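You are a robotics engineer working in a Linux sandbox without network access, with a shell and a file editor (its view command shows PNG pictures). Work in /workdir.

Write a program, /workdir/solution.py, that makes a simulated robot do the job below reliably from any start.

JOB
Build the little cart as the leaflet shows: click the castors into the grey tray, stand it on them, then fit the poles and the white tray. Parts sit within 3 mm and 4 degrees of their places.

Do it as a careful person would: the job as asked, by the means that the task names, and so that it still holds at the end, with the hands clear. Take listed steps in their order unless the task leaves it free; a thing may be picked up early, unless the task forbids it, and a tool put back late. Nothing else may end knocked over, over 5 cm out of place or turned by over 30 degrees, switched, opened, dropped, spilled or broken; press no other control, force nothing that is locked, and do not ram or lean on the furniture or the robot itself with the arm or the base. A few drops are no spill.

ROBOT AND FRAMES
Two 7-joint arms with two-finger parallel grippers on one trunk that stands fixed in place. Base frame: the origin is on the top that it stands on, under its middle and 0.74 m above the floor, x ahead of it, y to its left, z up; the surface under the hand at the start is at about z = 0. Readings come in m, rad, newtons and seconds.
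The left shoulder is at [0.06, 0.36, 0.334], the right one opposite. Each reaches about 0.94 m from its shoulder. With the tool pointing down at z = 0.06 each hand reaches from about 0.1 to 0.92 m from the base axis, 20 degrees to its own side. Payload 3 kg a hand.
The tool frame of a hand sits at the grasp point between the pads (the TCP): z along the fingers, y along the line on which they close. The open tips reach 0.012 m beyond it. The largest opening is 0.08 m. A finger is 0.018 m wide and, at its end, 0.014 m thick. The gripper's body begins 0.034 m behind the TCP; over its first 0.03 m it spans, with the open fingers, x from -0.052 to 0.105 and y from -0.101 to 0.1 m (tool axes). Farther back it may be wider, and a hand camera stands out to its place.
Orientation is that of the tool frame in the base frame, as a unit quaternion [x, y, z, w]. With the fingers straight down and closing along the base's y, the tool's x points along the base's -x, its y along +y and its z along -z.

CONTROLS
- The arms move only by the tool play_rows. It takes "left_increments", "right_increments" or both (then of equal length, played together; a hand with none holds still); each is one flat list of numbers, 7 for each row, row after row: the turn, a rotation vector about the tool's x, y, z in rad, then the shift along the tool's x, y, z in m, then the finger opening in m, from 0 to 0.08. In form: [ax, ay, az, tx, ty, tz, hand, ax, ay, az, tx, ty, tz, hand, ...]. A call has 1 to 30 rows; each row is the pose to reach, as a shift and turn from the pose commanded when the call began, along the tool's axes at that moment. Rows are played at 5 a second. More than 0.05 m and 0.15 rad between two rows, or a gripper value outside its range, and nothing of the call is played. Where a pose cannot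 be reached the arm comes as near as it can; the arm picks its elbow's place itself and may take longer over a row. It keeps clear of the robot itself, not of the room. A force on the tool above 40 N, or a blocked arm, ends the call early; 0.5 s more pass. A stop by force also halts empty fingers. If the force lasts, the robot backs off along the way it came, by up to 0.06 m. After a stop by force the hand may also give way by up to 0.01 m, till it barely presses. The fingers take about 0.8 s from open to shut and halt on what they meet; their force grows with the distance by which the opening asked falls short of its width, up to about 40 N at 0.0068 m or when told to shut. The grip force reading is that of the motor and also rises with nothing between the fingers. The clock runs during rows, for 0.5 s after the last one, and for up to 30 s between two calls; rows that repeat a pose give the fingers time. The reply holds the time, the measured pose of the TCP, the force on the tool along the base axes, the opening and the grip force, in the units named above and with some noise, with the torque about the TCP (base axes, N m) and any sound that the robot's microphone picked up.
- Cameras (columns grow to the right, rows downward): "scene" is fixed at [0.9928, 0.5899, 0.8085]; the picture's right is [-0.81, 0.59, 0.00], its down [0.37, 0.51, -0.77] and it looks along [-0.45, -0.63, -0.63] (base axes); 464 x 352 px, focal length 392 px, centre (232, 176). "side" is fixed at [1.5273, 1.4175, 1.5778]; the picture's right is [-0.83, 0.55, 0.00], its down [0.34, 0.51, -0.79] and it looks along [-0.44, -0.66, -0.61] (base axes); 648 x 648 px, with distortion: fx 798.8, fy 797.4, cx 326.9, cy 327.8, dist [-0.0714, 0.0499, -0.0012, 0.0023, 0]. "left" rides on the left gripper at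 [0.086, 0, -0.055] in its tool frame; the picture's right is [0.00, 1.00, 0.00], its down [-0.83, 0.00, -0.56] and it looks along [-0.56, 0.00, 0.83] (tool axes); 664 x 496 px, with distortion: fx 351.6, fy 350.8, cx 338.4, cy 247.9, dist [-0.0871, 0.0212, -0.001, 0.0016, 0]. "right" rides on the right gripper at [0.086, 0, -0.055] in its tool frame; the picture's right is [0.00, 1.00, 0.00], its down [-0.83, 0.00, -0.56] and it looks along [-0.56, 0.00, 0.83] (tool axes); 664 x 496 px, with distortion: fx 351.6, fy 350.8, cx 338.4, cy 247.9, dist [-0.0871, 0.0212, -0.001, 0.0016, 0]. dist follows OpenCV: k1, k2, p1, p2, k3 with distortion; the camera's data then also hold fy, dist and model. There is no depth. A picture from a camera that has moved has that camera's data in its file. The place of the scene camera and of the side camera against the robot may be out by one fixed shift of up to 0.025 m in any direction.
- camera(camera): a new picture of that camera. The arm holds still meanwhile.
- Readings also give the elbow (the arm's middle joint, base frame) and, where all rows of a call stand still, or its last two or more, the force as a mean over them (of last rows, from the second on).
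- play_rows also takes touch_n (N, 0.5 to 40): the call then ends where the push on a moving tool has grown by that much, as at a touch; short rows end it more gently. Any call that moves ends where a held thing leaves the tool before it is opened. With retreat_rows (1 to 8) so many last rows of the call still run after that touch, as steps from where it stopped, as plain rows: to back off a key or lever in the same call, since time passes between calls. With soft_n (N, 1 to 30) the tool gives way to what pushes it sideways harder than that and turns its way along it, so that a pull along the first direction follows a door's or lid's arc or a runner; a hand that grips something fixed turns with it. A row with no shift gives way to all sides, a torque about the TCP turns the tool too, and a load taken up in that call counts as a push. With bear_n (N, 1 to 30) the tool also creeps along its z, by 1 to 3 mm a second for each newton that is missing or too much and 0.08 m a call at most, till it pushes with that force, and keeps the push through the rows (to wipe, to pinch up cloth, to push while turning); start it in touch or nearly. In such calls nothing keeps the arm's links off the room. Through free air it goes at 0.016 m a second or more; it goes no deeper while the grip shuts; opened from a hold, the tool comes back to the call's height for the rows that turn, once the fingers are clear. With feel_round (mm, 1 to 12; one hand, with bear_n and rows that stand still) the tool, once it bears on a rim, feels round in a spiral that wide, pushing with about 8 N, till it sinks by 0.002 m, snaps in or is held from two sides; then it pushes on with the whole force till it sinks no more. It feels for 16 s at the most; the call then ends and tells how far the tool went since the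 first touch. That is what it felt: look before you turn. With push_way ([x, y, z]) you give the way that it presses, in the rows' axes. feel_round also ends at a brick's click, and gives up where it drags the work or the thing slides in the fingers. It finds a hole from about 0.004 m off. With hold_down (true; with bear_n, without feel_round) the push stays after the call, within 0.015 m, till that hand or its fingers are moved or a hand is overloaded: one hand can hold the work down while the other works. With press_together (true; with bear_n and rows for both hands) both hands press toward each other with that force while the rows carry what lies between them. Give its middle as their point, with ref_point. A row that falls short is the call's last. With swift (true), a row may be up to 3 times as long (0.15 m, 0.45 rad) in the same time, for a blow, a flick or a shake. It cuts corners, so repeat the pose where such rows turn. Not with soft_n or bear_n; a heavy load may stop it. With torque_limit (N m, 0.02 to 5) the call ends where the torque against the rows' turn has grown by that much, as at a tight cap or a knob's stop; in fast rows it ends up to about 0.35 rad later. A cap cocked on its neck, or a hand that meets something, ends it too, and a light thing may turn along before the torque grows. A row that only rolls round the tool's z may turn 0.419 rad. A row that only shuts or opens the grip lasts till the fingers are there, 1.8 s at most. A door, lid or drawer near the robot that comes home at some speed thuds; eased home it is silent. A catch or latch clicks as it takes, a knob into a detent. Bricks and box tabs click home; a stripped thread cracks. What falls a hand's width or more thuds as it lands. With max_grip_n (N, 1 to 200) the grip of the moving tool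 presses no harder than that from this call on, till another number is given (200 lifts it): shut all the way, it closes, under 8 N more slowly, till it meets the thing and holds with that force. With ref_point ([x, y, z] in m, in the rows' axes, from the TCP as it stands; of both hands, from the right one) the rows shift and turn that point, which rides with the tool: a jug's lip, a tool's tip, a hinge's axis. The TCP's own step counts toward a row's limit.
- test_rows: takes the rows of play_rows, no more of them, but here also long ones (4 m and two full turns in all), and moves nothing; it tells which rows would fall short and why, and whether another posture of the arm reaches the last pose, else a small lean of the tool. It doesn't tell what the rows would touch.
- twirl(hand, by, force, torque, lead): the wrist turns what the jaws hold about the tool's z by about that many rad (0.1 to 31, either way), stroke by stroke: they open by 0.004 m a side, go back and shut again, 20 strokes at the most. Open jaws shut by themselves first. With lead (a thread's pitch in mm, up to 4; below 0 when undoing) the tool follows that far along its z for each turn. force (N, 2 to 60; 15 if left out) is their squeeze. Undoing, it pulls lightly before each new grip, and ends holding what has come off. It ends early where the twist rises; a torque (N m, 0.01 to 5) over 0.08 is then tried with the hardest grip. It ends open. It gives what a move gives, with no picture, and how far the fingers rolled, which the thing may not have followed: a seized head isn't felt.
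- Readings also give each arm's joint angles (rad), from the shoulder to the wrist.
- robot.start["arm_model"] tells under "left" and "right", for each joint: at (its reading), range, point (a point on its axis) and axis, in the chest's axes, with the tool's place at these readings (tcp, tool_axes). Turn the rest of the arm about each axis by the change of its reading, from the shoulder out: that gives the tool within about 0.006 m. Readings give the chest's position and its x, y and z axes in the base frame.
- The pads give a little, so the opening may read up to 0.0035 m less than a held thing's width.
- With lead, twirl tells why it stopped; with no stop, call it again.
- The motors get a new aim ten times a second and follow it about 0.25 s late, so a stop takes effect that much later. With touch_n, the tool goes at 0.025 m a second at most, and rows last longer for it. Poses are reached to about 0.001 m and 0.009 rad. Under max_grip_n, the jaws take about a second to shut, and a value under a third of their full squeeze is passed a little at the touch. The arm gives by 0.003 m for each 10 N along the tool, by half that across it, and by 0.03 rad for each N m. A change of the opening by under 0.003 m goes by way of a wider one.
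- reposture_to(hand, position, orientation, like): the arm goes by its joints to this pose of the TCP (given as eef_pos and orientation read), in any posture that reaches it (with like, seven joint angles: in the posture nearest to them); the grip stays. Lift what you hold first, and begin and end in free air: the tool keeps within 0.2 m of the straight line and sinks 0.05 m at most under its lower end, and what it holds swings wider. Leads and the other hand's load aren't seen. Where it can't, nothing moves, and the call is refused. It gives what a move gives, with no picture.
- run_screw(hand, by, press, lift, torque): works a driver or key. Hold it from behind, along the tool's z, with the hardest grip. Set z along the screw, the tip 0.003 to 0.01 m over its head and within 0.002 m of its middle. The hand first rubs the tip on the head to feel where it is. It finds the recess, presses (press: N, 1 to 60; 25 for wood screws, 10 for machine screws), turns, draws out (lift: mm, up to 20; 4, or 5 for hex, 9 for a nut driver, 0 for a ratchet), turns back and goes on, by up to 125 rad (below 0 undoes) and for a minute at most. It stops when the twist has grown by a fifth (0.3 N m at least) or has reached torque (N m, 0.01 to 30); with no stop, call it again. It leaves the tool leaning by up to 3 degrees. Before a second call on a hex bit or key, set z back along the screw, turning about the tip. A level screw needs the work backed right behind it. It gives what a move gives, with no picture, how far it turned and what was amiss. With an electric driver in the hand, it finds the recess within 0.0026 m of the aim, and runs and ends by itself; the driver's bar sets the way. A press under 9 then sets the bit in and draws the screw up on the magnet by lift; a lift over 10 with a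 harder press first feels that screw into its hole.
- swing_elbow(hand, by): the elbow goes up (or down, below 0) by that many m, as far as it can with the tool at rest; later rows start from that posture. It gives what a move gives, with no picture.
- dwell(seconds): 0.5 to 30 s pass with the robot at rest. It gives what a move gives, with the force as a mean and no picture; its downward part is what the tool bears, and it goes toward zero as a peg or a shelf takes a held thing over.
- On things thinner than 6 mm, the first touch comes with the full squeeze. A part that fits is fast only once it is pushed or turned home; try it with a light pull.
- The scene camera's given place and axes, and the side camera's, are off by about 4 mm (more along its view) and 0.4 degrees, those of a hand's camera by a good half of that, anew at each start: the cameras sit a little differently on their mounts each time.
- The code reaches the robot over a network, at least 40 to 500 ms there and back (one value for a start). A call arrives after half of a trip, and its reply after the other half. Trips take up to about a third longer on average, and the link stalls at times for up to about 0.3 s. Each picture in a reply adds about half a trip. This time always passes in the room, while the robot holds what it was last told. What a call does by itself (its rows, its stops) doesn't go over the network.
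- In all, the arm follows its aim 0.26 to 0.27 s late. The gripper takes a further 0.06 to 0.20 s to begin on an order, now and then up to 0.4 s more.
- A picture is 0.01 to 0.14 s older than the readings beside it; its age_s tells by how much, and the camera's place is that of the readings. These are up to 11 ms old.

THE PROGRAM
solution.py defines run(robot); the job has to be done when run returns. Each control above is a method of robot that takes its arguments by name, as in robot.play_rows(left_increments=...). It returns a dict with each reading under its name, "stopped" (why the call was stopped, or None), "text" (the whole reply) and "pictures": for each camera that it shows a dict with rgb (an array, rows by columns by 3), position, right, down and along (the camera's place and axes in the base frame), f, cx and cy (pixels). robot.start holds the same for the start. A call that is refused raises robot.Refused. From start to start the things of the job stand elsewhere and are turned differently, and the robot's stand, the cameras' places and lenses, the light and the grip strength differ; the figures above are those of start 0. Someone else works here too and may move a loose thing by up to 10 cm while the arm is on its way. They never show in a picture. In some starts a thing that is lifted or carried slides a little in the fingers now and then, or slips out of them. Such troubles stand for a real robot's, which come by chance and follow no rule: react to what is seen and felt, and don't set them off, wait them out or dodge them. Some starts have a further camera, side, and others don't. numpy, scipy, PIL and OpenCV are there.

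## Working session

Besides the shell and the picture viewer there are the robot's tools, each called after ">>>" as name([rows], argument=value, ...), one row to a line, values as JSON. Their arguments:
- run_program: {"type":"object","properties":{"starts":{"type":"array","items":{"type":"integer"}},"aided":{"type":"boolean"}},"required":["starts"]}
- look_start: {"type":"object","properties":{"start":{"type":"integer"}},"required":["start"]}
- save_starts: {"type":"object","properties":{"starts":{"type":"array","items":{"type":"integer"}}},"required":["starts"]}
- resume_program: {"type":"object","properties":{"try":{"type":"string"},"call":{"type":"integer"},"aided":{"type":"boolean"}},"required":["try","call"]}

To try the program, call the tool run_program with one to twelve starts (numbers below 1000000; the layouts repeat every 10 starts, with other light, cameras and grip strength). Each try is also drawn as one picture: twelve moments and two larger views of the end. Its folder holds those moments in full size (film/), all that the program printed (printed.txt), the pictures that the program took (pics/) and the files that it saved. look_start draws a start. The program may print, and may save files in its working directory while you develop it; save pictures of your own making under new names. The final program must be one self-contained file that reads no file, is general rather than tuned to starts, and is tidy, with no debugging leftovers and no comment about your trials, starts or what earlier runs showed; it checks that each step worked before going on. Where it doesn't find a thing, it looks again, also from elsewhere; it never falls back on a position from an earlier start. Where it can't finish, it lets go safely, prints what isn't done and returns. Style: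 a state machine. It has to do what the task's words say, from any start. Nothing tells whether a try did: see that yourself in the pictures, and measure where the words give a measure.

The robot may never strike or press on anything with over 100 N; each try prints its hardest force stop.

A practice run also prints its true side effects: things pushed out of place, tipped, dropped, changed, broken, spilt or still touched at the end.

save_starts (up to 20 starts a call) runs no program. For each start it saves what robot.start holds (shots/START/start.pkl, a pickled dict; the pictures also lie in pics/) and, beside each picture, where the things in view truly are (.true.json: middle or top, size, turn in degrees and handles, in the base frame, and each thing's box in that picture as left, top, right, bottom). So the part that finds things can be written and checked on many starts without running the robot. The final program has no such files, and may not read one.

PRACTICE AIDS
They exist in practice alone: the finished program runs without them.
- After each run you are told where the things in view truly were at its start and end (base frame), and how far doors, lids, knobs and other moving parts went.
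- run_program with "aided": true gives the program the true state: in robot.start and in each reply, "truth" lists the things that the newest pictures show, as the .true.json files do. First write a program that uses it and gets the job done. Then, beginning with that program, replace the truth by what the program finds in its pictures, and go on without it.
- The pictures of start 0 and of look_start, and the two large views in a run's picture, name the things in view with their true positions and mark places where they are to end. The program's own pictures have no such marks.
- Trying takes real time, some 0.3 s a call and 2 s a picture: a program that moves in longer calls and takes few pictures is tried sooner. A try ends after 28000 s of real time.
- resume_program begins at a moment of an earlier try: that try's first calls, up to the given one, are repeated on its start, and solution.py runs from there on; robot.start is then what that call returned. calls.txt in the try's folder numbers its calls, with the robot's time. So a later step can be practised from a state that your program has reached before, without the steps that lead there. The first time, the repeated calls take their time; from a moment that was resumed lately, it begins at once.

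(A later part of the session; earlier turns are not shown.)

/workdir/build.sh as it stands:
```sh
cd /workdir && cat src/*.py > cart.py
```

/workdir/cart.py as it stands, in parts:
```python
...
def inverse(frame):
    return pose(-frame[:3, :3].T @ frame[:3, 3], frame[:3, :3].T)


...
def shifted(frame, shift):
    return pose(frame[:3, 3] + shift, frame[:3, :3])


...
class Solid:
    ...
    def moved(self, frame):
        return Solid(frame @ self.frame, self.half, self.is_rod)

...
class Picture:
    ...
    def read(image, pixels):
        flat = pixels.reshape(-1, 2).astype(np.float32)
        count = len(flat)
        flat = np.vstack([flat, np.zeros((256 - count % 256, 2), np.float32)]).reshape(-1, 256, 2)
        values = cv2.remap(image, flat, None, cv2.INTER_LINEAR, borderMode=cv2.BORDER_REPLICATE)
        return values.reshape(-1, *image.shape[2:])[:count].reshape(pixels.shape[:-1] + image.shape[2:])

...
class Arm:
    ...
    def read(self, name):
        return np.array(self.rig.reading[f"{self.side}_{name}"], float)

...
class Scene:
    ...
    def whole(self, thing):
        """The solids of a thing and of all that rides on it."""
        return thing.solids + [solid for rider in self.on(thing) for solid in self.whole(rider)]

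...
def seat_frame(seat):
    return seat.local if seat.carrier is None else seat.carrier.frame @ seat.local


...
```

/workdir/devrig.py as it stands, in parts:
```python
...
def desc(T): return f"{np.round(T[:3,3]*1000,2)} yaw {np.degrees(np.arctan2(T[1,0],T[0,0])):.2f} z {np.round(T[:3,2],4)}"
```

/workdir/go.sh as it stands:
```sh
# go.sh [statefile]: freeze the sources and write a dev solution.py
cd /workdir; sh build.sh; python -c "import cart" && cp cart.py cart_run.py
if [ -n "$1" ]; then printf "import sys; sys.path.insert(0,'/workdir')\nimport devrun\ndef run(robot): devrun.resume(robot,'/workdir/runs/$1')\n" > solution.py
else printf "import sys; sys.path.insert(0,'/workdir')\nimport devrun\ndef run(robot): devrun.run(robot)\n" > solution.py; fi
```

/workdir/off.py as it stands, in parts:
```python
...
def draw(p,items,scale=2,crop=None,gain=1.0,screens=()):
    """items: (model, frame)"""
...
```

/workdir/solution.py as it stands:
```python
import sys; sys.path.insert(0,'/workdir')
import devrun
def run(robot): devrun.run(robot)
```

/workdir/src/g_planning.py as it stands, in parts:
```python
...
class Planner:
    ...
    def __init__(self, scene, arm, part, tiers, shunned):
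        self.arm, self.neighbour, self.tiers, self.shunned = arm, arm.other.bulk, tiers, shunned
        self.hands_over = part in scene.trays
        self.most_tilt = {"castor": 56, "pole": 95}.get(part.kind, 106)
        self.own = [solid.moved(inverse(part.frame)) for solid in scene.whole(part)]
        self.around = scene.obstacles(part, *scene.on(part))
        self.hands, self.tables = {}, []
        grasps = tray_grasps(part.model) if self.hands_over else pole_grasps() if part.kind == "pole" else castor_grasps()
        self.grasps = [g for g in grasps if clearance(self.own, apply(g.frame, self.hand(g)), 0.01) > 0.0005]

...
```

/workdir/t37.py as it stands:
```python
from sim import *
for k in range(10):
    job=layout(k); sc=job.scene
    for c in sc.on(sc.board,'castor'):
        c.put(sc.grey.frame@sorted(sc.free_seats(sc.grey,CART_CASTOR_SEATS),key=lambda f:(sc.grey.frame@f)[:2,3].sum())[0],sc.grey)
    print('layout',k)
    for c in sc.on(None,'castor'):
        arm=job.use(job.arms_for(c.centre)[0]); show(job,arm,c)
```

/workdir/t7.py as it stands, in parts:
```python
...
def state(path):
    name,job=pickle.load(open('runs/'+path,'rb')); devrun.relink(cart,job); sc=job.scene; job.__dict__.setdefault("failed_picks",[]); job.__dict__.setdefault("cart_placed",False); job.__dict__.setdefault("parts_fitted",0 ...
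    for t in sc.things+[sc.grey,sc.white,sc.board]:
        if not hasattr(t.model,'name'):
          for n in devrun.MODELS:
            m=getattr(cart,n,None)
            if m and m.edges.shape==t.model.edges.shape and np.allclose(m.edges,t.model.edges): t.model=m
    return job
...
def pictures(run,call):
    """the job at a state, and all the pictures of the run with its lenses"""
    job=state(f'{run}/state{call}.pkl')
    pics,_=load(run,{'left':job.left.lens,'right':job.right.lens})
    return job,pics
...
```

```bash
cd /workdir; sed -i 's/{"castor": 56, /{"castor": 72, /' src/g_planning.py; python t37.py 2>&1 | cut -c1-170
```

```text
layout 0
right castor [ 0.5575 -0.5259  0.0202] [ 0.8777 -0.4699  0.094 ] time 0.4 31.2 [1, 48, 192] 526
   tilts 15 15 yaws -28 0 (0.044, 0.036, 1.0) seat None [ 0.58   -0.55    0.0225] [0.9962 0.     0.0872]
layout 1
right castor [ 0.3272 -0.5213  0.0218] [-0.991   0.1194  0.0605] time 0.2 30.0 [2, 48, 192] 526
   tilts 3 5 yaws -7 0 (0.056, 0.036, 0.3) seat None [ 0.58   -0.55    0.0225] [-0.9962  0.      0.0872]
right castor [ 0.7076 -0.1942  0.0211] [0.1133 0.9712 0.2096] time 0.3 0.5 [2, 48, 192] 526
   tilts 32 70 yaws 83 -180 (0.056, 0.036, 0.3) seat grey tray [0.5676 0.0321 0.0683] [-0.0016  0.0002 -1.    ]
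layout 2
layout 3
right castor [ 0.3343 -0.3587  0.0222] [-0.6956  0.0948 -0.7122] time 0.2 46.1 [2, 48, 192] 526
   tilts 20 21 yaws 173 -89 (0.062, 0.042, 5.0) seat None [ 0.34   -0.55    0.0225] [-0.     -0.7071 -0.7071]
right castor [ 0.5422 -0.6092  0.0198] [ 0.5592 -0.8254  0.0775] time 0.2 24.8 [2, 48, 192] 526
   tilts 4 5 yaws -56 180 (0.056, 0.036, 0.3) seat None [ 0.58   -0.55    0.0225] [-0.9962  0.      0.0872]
layout 4
layout 5
right castor [ 0.4463 -0.5003  0.0317] [-0.0347 -0.4631 -0.8856] time 0.4 1.1 [2, 48, 207] 526
   tilts 22 50 yaws 86 180 (0.056, 0.036, 0.3) seat grey tray [0.5271 0.043  0.0692] [ 0.0004 -0.0006 -1.    ]
right castor [ 0.6937 -0.416   0.0196] [-0.0099 -0.9945  0.1042] time 0.4 43.3 [2, 48, 206] 526
   tilts 6 5 yaws 89 0 (0.044, 0.036, 1.0) seat None [ 0.58   -0.55    0.0225] [-0.9962  0.      0.0872]
layout 6
right castor [ 0.3716 -0.6096  0.0202] [-0.7327 -0.6765  0.0736] time 0.4 33.8 [1, 48, 192] 526
   tilts 24 25 yaws 43 0 (0.056, 0.036, 0.3) seat None [ 0.52   -0.55    0.0225] [-0.9962  0.      0.0872]
layout 7
right castor [ 0.5797 -0.3332  0.0206] [-0.9734  0.1345  0.1857] time 0.3 0.9 [2, 48, 192] 526
   tilts 31 70 yaws 172 178 (0.044, 0.036, 1.0) seat grey tray [ 0.5424 -0.0042  0.0685] [-0.0006 -0.0002 -1.    ]
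right castor [ 0.4493 -0.5488  0.0306] [-0.0591 -0.4651 -0.8833] time 0.3 0.9 [2, 48, 192] 526
   tilts 22 50 yaws 83 178 (0.056, 0.036, 0.3) seat grey tray [ 0.5424 -0.0042  0.0685] [-0.0006 -0.0002 -1.    ]
layout 8
right castor [ 0.5506 -0.5488  0.0194] [ 0.8706 -0.4808  0.1042] time 0.2 36.9 [1, 48, 207] 526
   tilts 14 15 yaws -29 0 (0.056, 0.036, 0.3) seat None [ 0.58   -0.55    0.0225] [0.9962 0.     0.0872]
layout 9
right castor [ 0.3731 -0.5931  0.0196] [-0.7328 -0.6484  0.2064] time 0.3 46.1 [1, 48, 192] 526
   tilts 22 15 yaws 42 0 (0.056, 0.036, 0.3) seat None [ 0.58   -0.55    0.0225] [-0.9962  0.      0.0872]
```

```bash
cd /workdir; cat > drops <<'E'
{"21":{"grey tray":[0.99],"offset":[2.3,0,0,0,0,0,0,0,0,0]},"27":{"grey tray":[0,0.4],"pole":[0,0.5],"offset":[0,0,0,0,2.3]}}
E
sh go.sh
```

```text
(no output)
```

>>> run_program(starts=[21,27])

```text
start 21: the program ran to its end; ended at 1390 s after 476 calls; force stops 0; side effects: none; picture: runs/030_start21/film.png
truly, at the start (base frame, m): grey cart tray middle [0.5, -0.093, 0.021], turned 90.0 degrees; cart pole middle [0.465, -0.443, 0.099], turned 0.0 degrees; cart pole middle [0.465, -0.363, 0.099], turned 0.0 degrees; cart pole middle [0.395, -0.443, 0.099], turned 0.0 degrees; cart pole middle [0.395, -0.363, 0.099], turned 0.0 degrees; white cart tray middle [0.497, 0.304, 0.021], turned 136.0 degrees; castor middle [0.615, -0.443, 0.043], turned 90.0 degrees; castor middle [0.709, -0.185, 0.021], turned -6.0 degrees; castor middle [0.535, -0.443, 0.043], turned 90.0 degrees; castor middle [0.319, -0.521, 0.021], turned 83.0 degrees; cart parts board middle [0.51, -0.403, 0.02], turned 90.0 degrees; cart leaflet middle [0.17, -0.068, 0.133], turned 86.0 degrees
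truly, at the end (base frame, m): grey cart tray middle [0.478, -0.07, 0.068], turned -90.0 degrees; cart pole middle [0.4, 0.053, 0.155], turned 0.0 degrees; cart pole middle [0.4, -0.193, 0.155], turned 0.0 degrees; cart pole middle [0.556, 0.053, 0.155], turned 0.0 degrees; cart pole middle [0.556, -0.193, 0.155], turned 0.0 degrees; white cart tray middle [0.479, -0.07, 0.245], turned 90.0 degrees; castor middle [0.546, 0.053, 0.029], turned -90.0 degrees; castor middle [0.39, -0.193, 0.029], turned -90.0 degrees; castor middle [0.39, 0.053, 0.029], turned -90.0 degrees; castor middle [0.546, -0.193, 0.029], turned -89.0 degrees; cart parts board middle [0.51, -0.403, 0.02], turned 90.0 degrees
place: the right arm stopped: stopped in row 11 (right hand): the held thing left the tool; left_eef_pos: [0.4497, 0.4308, 0.3809]; left_orientation: [0.383, 0.924, -0.002, -0.001]; left_wrist_force: [0.5, 0.0, -0.3]; left_torque: [0.0, -0.02, -0.01]; left_grip_width: 0.08; left_finger_force: 0.1; survey: the grey tray is not found; The cart is built. | t 1389.7 calls 476

start 27: the program ran to its end; ended at 1586 s after 513 calls; force stops 0; side effects: none; picture: runs/030_start27/film.png
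truly, at the start (base frame, m): grey cart tray middle [0.471, -0.125, 0.021], turned 88.0 degrees; cart pole middle [0.465, -0.493, 0.099], turned 0.0 degrees; cart pole middle [0.465, -0.413, 0.099], turned 0.0 degrees; cart pole middle [0.395, -0.493, 0.099], turned 0.0 degrees; cart pole middle [0.395, -0.413, 0.099], turned 0.0 degrees; white cart tray middle [0.464, 0.212, 0.021], turned -176.0 degrees; castor middle [0.615, -0.493, 0.043], turned 90.0 degrees; castor middle [0.571, -0.332, 0.021], turned 82.0 degrees; castor middle [0.535, -0.493, 0.043], turned 90.0 degrees; castor middle [0.449, -0.553, 0.022], turned -5.0 degrees; cart parts board middle [0.51, -0.453, 0.02], turned 90.0 degrees
truly, at the end (base frame, m): grey cart tray middle [0.48, -0.069, 0.068], turned -90.0 degrees; cart pole middle [0.402, 0.054, 0.155], turned 0.0 degrees; cart pole middle [0.401, -0.192, 0.155], turned 0.0 degrees; cart pole middle [0.557, -0.192, 0.155], turned 0.0 degrees; cart pole middle [0.62, -0.302, 0.008], turned -56.0 degrees; white cart tray middle [0.464, 0.212, 0.021], turned -176.0 degrees; castor middle [0.392, 0.054, 0.03], turned -90.0 degrees; castor middle [0.547, -0.192, 0.03], turned -90.0 degrees; castor middle [0.548, 0.054, 0.03], turned -89.0 degrees; castor middle [0.391, -0.192, 0.03], turned -91.0 degrees; cart parts board middle [0.51, -0.453, 0.02], turned 90.0 degrees
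place: the grey tray has slipped out of the fingers; place: dropped on purpose; place: dropped on purpose; fetch_pole: there is no way to take a pole; fetch_pole: there is no way to take a pole; fetch_pole: there is no way to take a pole; fetch_pole: there is no way to take a pole; fetch_pole: there is no way to take a pole; Not done: fitting the poles, fitting the white tray. | t 1586.2 calls 513
```

```bash
cd /workdir; cat > st.sh <<'E'
grep -v "^  \[[0-9]*\] \|^    fit \|^    things" /workdir/runs/$1/trace.txt | cut -c1-${2:-150}
E
sh st.sh 030_start21 170 | sed -n 8,75p
```

```text
place: the right arm stopped: stopped in row 11 (right hand): the held thing left the tool; the commanded pose is now the measured one
== recover call 41 pic 16 t 116 real 123 cpu 25
== survey call 41 pic 16 t 116 real 123 cpu 25
== fetch_castor call 51 pic 20 t 139 real 158 cpu 32
plan right castor [ 0.5346 -0.4433  0.0514] tilts 10 10 0.3 [ 0.4111 -0.2164  0.069 ]
== place call 60 pic 22 t 171 real 193 cpu 33
    hold 1 0.84 [-0.7 -0.1  0.1] 0.9
  OFFSET 2.3 4.341010072769385
  miss [-0.5 -0.2 16.4]
  high -0.7 True [-0.9  0.   5.6]
== fetch_castor call 67 pic 23 t 185 real 217 cpu 34
stray [ 0.6972 -0.1933  0.0205] [ 0.7079 -0.1947  0.0198] [0.1063 0.9725 0.207 ] 0.7219979404874468
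stray [ 0.5666 -0.284   0.0205] [ 0.5635 -0.2845  0.0221] [ 0.7139 -0.0591 -0.6978] 0.7597294679413573
stray [ 0.3256 -0.521   0.0205] [ 0.3272 -0.5224  0.0199] [-0.9915  0.1097  0.0696] 0.7631146525933477
plan right castor [ 0.5635 -0.2845  0.0221] tilts 16 30 1.0 [ 0.5677 -0.2154  0.0691]
== place call 102 pic 31 t 265 real 315 cpu 50
    hold 1 0.86 [-0.1 -0.1  0. ] 0.3
  miss [ 0.5  0.8 16.8]
  high 0.4 True [-0.3  0.3  0.4]
== fetch_castor call 109 pic 32 t 278 real 333 cpu 52
plan right castor [ 0.3272 -0.5224  0.0199] tilts 4 5 0.3 [ 0.58   -0.55    0.0225]
== place call 118 pic 34 t 332 real 414 cpu 92
== lay_down call 119 pic 34 t 337 real 421 cpu 93
  laid [ 0.5813 -0.5505  0.0194] [-0.9961  0.0039  0.0879]
== survey call 122 pic 34 t 343 real 428 cpu 93
== fetch_castor call 132 pic 38 t 366 real 455 cpu 98
stray [ 0.6968 -0.1919  0.0205] [ 0.7082 -0.1949  0.0194] [0.0854 0.9725 0.2169] 0.7144474928852839
stray [ 0.5778 -0.5507  0.0205] [ 0.5806 -0.5508  0.0196] [-0.9973  0.0038  0.0734] 0.8261206197431344
plan right castor [ 0.5806 -0.5508  0.0196] tilts 34 60 0.3 [0.5666 0.0274 0.0692]
== place call 162 pic 44 t 425 real 509 cpu 111
    hold 1 0.84 [ 0.6 -0.3 -0.3] 4.6
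  miss [-0.1 -0.8 16. ]
  high 0.9 True [-0.7  0.6  8. ]
== fetch_castor call 174 pic 45 t 445 real 533 cpu 112
plan right castor [ 0.7082 -0.1949  0.0194] tilts 33 70 0.3 [ 0.6331 -0.438   0.052 ]
== place call 182 pic 47 t 469 real 557 cpu 119
    hold 1 0.82 [ 1.1 -0.2  0.7] 5.0
  miss [ 0.3  0.4 15.5]
  high 13.7 False [-1.   0.2  0.1]
  felt [-1.3  2.2 13.6] False t: 496.8
left_eef_pos: [0.4497, 0.4308, 0.3809]
left_orientation: [0.383, 0.924, -0.002, -0.001]
left_wrist_force: [0.5, 0.0, -0.3]
left_mean force: [0.05, -0.05, 0.01]
left_torque: [0.0, -0.02, -0.01]
left_grip_width: 0.08
left_finger_force: 0.1
left_joint angles: [-0.091, -0.503, -0.079, 2.443, -0
== place call 189 pic 48 t 498 real 593 cpu 120
    hold 1 0.8 [-0.   0.1 -0.1] 0.2
  miss [ 0.3 -1.  14.6]
  high 13.6 False [ 0.3 -0.6 -0.1]
  felt [ 2.5 -2.3 13.5] False t: 521.6
left_eef_pos: [0.4498, 0.4307, 0.3809]
left_orientation: [0.383, 0.924, -0.002, -0.001]
left_wrist_force: [0.2, 0.6, -1.0]
left_mean force: [0.07, 0.0, 0.01]
left_torque: [0.04, -0.01, -0.01]
left_grip_width: 0.08
left_finger_force: 0.2
left_joint angles: [-0.089, -0.501, -0.08, 2.443, -0.0
== place call 196 pic 49 t 523 real 621 cpu 121
    hold 1 0.78 [-0.7 -0.1  0.6] 1.1
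    hold 4 0.8 [-1.6 -0.1  1.6] 4.4
  miss [-0.   0.6 17. ]
  high 12.0 False [ 0.1 -0.4  0.7]
  felt [-1.8  0.7 12.1] False t: 556.6
left_eef_pos: [0.6337, -0.1378, 0.2411]
```

```bash
cd /workdir; sh st.sh 030_start27 170 | sed -n 18,100p
```

```text
stray [ 0.5748 -0.3326  0.0205] [ 0.5793 -0.3335  0.021 ] [-0.9722  0.1267  0.1967] 0.7274299799285118
stray [ 0.4475 -0.5525  0.0237] [ 0.4495 -0.5491  0.0311] [-0.0659 -0.4676 -0.8815] 0.8536557662666148
plan right castor [ 0.5793 -0.3335  0.021 ] tilts 31 70 1.0 [ 0.5431 -0.0043  0.07  ]
== place call 84 pic 26 t 237 real 285 cpu 44
    hold 1 0.89 [-2.2 -0.1  0.7] 2.8
  miss [ 0.6 -0.4 16.8]
  high -1.1 True [-0.8  0.   7. ]
== fetch_castor call 96 pic 27 t 258 real 315 cpu 45
plan right castor [ 0.4495 -0.5491  0.0311] tilts 22 50 0.3 [ 0.6291 -0.4847  0.0511]
== place call 105 pic 29 t 288 real 350 cpu 52
    hold 1 0.76 [-0.3  0.2 -0.4] 0.8
    hold 4 0.76 [-0.3  0.2 -0.4] 0.8
  miss [-0.6 -0.2 15.6]
  high 0.9 False [-0.7  0.3  1. ]
== fetch_castor call 112 pic 30 t 304 real 375 cpu 54
plan right castor [ 0.6302 -0.4838  0.0529] tilts 20 20 0.3 [0.3871 0.0007 0.0699]
== place call 120 pic 32 t 321 real 396 cpu 56
    hold 1 0.87 [ 0.9 -0.1  2.3] 14.2
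== place call 122 pic 33 t 327 real 407 cpu 57
    hold 1 0.64 [ 0.3 -0.1 -0. ] 0.1
    hold 4 0.64 [ 0.3 -0.1 -0. ] 0.1
    hold 36 0.64 [ 0.3 -0.1 -0. ] 0.1
  OFFSET 2.3 0.8614203711284146
  miss [ 0.1 -0.2 16.7]
  high 1.0 True [ 0.6 -0.5  0. ]
== fetch_grey_tray call 133 pic 36 t 363 real 462 cpu 71
plan left grey tray [ 0.4702 -0.1245  0.0009] tilts 0 90 0 [ 0.52 -0.04  0.14]
== hand_over call 143 pic 38 t 393 real 485 cpu 73
    hold 1 0.64 [-0.3 -1.7  0.1] 0.3
    hold 4 0.64 [-0.3 -1.7  0.1] 0.3
    hold 36 0.64 [-0.3 -1.7  0.1] 0.3
    hold 1 0.69 [ 0.4 -0.1  1.4] 0.3
    hold 4 0.69 [ 0.4 -0.1  1.4] 0.3
    hold 36 0.9 [13.2  0.3 18.9] 17.4
== place call 155 pic 40 t 432 real 552 cpu 83
place: the grey tray has slipped out of the fingers
== recover call 156 pic 40 t 438 real 559 cpu 83
== survey call 156 pic 40 t 438 real 559 cpu 84
level [ 0.7787 -0.5405  0.089 ] [0. 0. 1.] 0.28608429320942563
leaning [ 0.5102 -0.0987  0.0991] [ 0.0105 -0.9851  0.1719] 0.6806171095466093
== fetch_grey_tray call 166 pic 44 t 463 real 609 cpu 114
plan right grey tray [ 0.5102 -0.0987  0.0991] tilts 80 0 0.0 [ 0.48  -0.07   0.089]
== place call 175 pic 46 t 513 real 640 cpu 116
  DROPPED grey tray [ 0.4559 -0.0826  0.2282] 0.0
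place: dropped on purpose
== recover call 179 pic 46 t 521 real 649 cpu 116
== survey call 179 pic 46 t 521 real 649 cpu 116
level [0.4683 0.0309 0.0883] [ 0.0004 -0.0001  1.    ] 0.5287884261510145
leaning [0.469  0.0306 0.0975] [ 0.1014 -0.0789  0.9917] 0.8524055493716298
== fetch_grey_tray call 193 pic 50 t 548 real 701 cpu 147
plan right grey tray [0.469  0.0306 0.0975] tilts 7 0 0.0 [ 0.48  -0.07   0.089]
== place call 201 pic 52 t 598 real 732 cpu 148
== lay_down call 202 pic 52 t 600 real 737 cpu 149
  laid [ 0.4804 -0.0693  0.0906] [0.0036 0.0003 1.    ]
== survey call 205 pic 52 t 608 real 745 cpu 149
== fetch_pole call 215 pic 56 t 632 real 771 cpu 153
plan right pole [ 0.4644 -0.4133  0.0999] tilts 0 0 0.0 [ 0.4009 -0.1918  0.1553]
== place call 223 pic 58 t 659 real 796 cpu 159
    hold 1 0.9 [-3.3  0.1  0.6] 0.6
  miss [ 0.2  0.1 28.8]
  high -0.8 False [-0.5 -1.1  3.5]
== fetch_pole call 230 pic 59 t 673 real 812 cpu 159
plan right pole [ 0.4645 -0.4932  0.0998] tilts 0 0 0.0 [0.4024 0.0538 0.1559]
== place call 238 pic 61 t 693 real 831 cpu 163
    hold 1 0.93 [-1.8 -0.1  0. ] 0.2
  miss [ 0.2  0.3 28.5]
  high -1.5 False [0.3 0.4 0.5]
== fetch_pole call 245 pic 62 t 710 real 849 cpu 164
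plan right pole [ 0.3946 -0.4135  0.1001] tilts 0 0 0.0 [ 0.5565 -0.1927  0.1559]
== place call 253 pic 64 t 729 real 867 cpu 167
  DROPPED pole [ 0.5249 -0.2371  0.2725] 0.0001
place: dropped on purpose
== recover call 256 pic 64 t 736 real 872 cpu 167
== survey call 256 pic 64 t 736 real 872 cpu 167
== seek_pole call 266 pic 68 t 758 real 892 cpu 170
pole guess [ 0.6235 -0.2991  0.0083] [-0.8334 -0.5526 -0.0033] 3.6632381863289023
pole fit [ 0.6215 -0.3005  0.0085] [-0.8331 -0.552   0.0342] 0.7827921971743534
== fetch_pole call 280 pic 74 t 803 real 936 cpu 178
plan right pole [ 0.3945 -0.4933  0.1   ] tilts 0 0 0.0 [ 0.5564 -0.192   0.1554]
== place call 291 pic 76 t 828 real 960 cpu 182
    hold 1 0.96 [-1.2  0.   0.3] 1.1
  miss [-0.6  0.1 29.6]
  high -1.1 False [-1.1 -1.2  4.1]
```

```bash
cd /workdir; sh st.sh 030_start21 170 | grep -v "^left_\|^right_" | sed -n 58,110p; grep -n "feel_round" runs/030_start21/trace.txt | cut -c1-420 | head -3
```

```text
  felt [-1.8  0.7 12.1] False t: 556.6
== place call 206 pic 51 t 558 real 665 cpu 123
    hold 1 0.73 [ 0.8 -0.1 -0.4] 10.2
    hold 4 0.73 [ 0.8 -0.1 -0.4] 10.2
    hold 36 0.79 [ 0.4 -0.1 -0.4] 0.3
  miss [ 0.5  0.  15.5]
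  high 12.7 False [-1.  -1.1  0.8]
  felt [-1.   1.5 12.7] False t: 607.6
place: the castor does not go home
== recover call 217 pic 53 t 609 real 732 cpu 135
== survey call 217 pic 53 t 609 real 732 cpu 135
== place call 226 pic 57 t 631 real 765 cpu 141
new seat [ 0.633  -0.3589  0.0512]
    hold 1 0.68 [-8.8  0.1  8.2] 9.3
    hold 4 0.65 [-11.4   0.1  10.8] 3.5
    hold 36 0.85 [-11.4   0.1  10.9] 29.3
== place call 232 pic 59 t 660 real 810 cpu 156
new seat [ 0.64   -0.25    0.0225]
== lay_down call 235 pic 59 t 711 real 900 cpu 204
  laid [ 0.641  -0.2501  0.0197] [-0.9966 -0.0018  0.0819]
== survey call 238 pic 59 t 717 real 907 cpu 204
== fetch_castor call 249 pic 63 t 744 real 935 cpu 208
stray [ 0.6387 -0.2498  0.0205] [ 0.642  -0.2512  0.0198] [-0.9968 -0.0081  0.0801] 0.8288858447008884
plan right castor [ 0.642  -0.2512  0.0198] tilts 45 50 0.3 [ 0.6331 -0.4481  0.052 ]
== place call 261 pic 67 t 786 real 979 cpu 223
    hold 1 0.81 [ 0.6 -0.2 -0.6] 0.4
  miss [ 0.2  0.3 15.8]
  high -0.2 False [-1.4 -0.1  1.3]
== fetch_castor call 269 pic 68 t 804 real 1003 cpu 225
plan right castor [ 0.6327 -0.4473  0.0524] tilts 0 0 0.0 [0.4084 0.0257 0.069 ]
== place call 277 pic 70 t 821 real 1018 cpu 226
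    hold 1 0.86 [-0.8 -0.3  0.2] 0.5
  miss [-0.2  0.  16. ]
  high -0.7 True [-0.8 -0.3  0.3]
== fetch_grey_tray call 284 pic 71 t 838 real 1038 cpu 228
plan left grey tray [ 0.4989 -0.096   0.0007] tilts 0 90 0 [ 0.52 -0.04  0.14]
== hand_over call 295 pic 73 t 868 real 1068 cpu 230
  DROPPED grey tray [0.5224 0.0315 0.2046] 0.0035
hand_over: dropped on purpose
== recover call 300 pic 73 t 880 real 1089 cpu 231
== survey call 300 pic 73 t 880 real 1089 cpu 231
== hand_over call 309 pic 77 t 899 real 1130 cpu 235
    hold 1 0.54 [-1.3 -1.5  0.2] 1.1
    hold 4 0.54 [-1.3 -1.5  0.2] 1.1
    hold 36 0.55 [-2.7 -1.6 -0.4] 1.5
hand_over: it does not show how the grey tray lies in the fingers
== recover call 313 pic 78 t 917 real 1168 cpu 242
== set_down call 313 pic 78 t 917 real 1168 cpu 242
== lay_down call 315 pic 78 t 935 real 1199 cpu 243
  laid [ 0.5192 -0.0292 -0.0002] [ 0.0044 -0.0012 -1.    ]
== survey call 318 pic 78 t 943 real 1212 cpu 243
== fetch_grey_tray call 327 pic 82 t 962 real 1238 cpu 248
plan left grey tray [ 0.5178 -0.0285  0.0007] tilts 0 90 0 [ 0.52 -0.04  0.14]
85:  [188] play_ r 496.8 {'bear_n': 5.0, 'feel_round': 3, 'push_way': [-0.9070477415973562, 0.002947281655717035, 0.4210174675639689]}  [0.6339, -0.4347, 0.0659] F [0.3, -0.1, 3.9] [-0.06, 0.07, 0.01] g 0.0354 ['the right tool went since the first touch: [-0.0015, 0.0024, 0.0001]']
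101:  [195] play_ r 521.6 {'bear_n': 5.0, 'feel_round': 3, 'push_way': [-0.905455456548, 0.00279588276669167, 0.4244320902653427]}  [0.6377, -0.4394, 0.066] F [0.7, -0.6, 4.1] [-0.02, 0.07, -0.01] g 0.0354 ['the right tool went since the first touch: [0.0014, -0.0022, 0.0]']
118:  [205] play_ r 556.6 {'bear_n': 5.0, 'feel_round': 3, 'push_way': [-0.8709343100626049, -0.00027529245872818435, 0.49139938112479997]}  [0.6337, -0.4359, 0.0667] F [-0.9, -1.7, 5.1] [-0.04, 0.03, 0.02] g 0.0354 ['the right tool went since the first touch: [-0.0026, 0.0005, 0.0]']
```

```bash
cd /workdir; cat > t38.py <<'E'
from t7 import *
job,pics=pictures('030_start27',143); j2=state('030_start27/state155.pkl'); g=job.scene.grey
T=seat_frame(job.seat); T=shifted(T,HOVER*Z)
tr=open('runs/030_start27/trace.txt').read(); i=tr.index('== hand_over'); print(tr[i:i+2600])
ims=[]
for k in (38,39):
    p=pics[k]; scr=[s.moved(T@inverse(g.frame)) for s in job.scene.whole(g)[len(g.solids):]]
    f,s=fit(g.model,T,[p],FREE,0.004,scr); print(desc(f),s); ims.append(draw(p,[(g.model,f)],1,screens=scr))
cv2.imwrite('v/a.png',np.hstack(ims))
E
python t38.py | cut -c1-230
```

```text
== hand_over call 143 pic 38 t 393 real 485 cpu 73
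    hold 1 0.64 [-0.3 -1.7  0.1] 0.3
    hold 4 0.64 [-0.3 -1.7  0.1] 0.3
    hold 36 0.64 [-0.3 -1.7  0.1] 0.3
    hold 1 0.69 [ 0.4 -0.1  1.4] 0.3
    hold 4 0.69 [ 0.4 -0.1  1.4] 0.3
    hold 36 0.9 [13.2  0.3 18.9] 17.4
  [154] play_ l 430.2  stopped in row 1 (right hand): the held thing left the tool; the comma [0.5195, 0.0039, 0.2064] F [0.3, -0.5, -0.1] [0.03, 0.04, 0.0] g 0.0395 
== place call 155 pic 40 t 432 real 552 cpu 83
place: the grey tray has slipped out of the fingers
== recover call 156 pic 40 t 438 real 559 cpu 83
== survey call 156 pic 40 t 438 real 559 cpu 84
    fit board pic43 [0.87] moved 1.8 0.3 -> [ 509.08 -453.19    0.96] yaw 0.01 z [ 0.0002 -0.0002  1.    ]
level [ 0.7787 -0.5405  0.089 ] [0. 0. 1.] 0.28608429320942563
leaning [ 0.5102 -0.0987  0.0991] [ 0.0105 -0.9851  0.1719] 0.6806171095466093
    fit grey tray pic43 [0.69, 0.69] moved 0.0 0.0 -> [510.17 -98.65  99.14] yaw -179.40 z [ 0.0104 -0.9851  0.1719]
    fit white tray pic43 [0.96] moved 0.4 0.0 -> [463.33 212.21  40.86] yaw 4.01 z [-0.      0.0012  1.    ]
    things boa@-[ 509. -453.    1.] whi@-[463. 212.  41.] cas@gr cas@gr cas@gr cas@gr pol@bo pol@bo pol@bo pol@bo gre@-[510. -99.  99.]
== fetch_grey_tray call 166 pic 44 t 463 real 609 cpu 114
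plan right grey tray [ 0.5102 -0.0987  0.0991] tilts 80 0 0.0 [ 0.48  -0.07   0.089]
    fit grey tray pic44 [0.68, 0.68] moved 0.9 0.1 -> [511.06 -98.92  99.11] yaw -179.37 z [ 0.0105 -0.985   0.172 ]
    fit grey tray pic45 [0.73] moved 0.5 0.0 -> [511.44 -99.31  99.19] yaw -179.37 z [ 0.0104 -0.985   0.172 ]
== place call 175 pic 46 t 513 real 640 cpu 116
  DROPPED grey tray [ 0.4559 -0.0826  0.2282] 0.0
place: dropped on purpose
== recover call 179 pic 46 t 521 real 649 cpu 116
== survey call 179 pic 46 t 521 real 649 cpu 116
    fit board pic49 [0.96] moved 0.3 0.0 -> [ 509.35 -453.27    0.85] yaw -0.03 z [ 0.0006 -0.0002  1.    ]
level [0.4683 0.0309 0.0883] [ 0.0004 -0.0001  1.    ] 0.5287884261510145
leaning [0.469  0.0306 0.0975] [ 0.1014 -0.0789  0.9917] 0.8524055493716298
    fit grey tray pic49 [0.85] moved 0.0 0.0 -> [468.97  30.58  97.52] yaw -128.26 z [ 0.1014 -0.0789  0.9917]
    fit white tray pic49 [0.96] moved 0.5 0.0 -> [463.3  211.73  40.96] yaw 4.04 z [0.0001 0.0013 1.    ]
    things boa@-[ 509. -453.    1.] whi@-[463. 212.  41.] cas@gr cas@gr cas@gr cas@gr pol@bo pol@bo pol@bo pol@bo gre@-[469.  31.  98.]
== fetch_grey_tray call 193 pic 50 t 548 real 701 cpu 147
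plan right grey tray [0.469  0.0306 0.0975] tilts 7 0 0.0 [ 0.48  -0.07   0.089]
    fit
[518.97 -42.77 166.43] yaw -179.28 z [ 0.013 -1.    -0.001] 0.6155680758650423
[519.26 -41.37 166.31] yaw -179.90 z [ 0.002 -1.     0.   ] 0.6948673616769093
```

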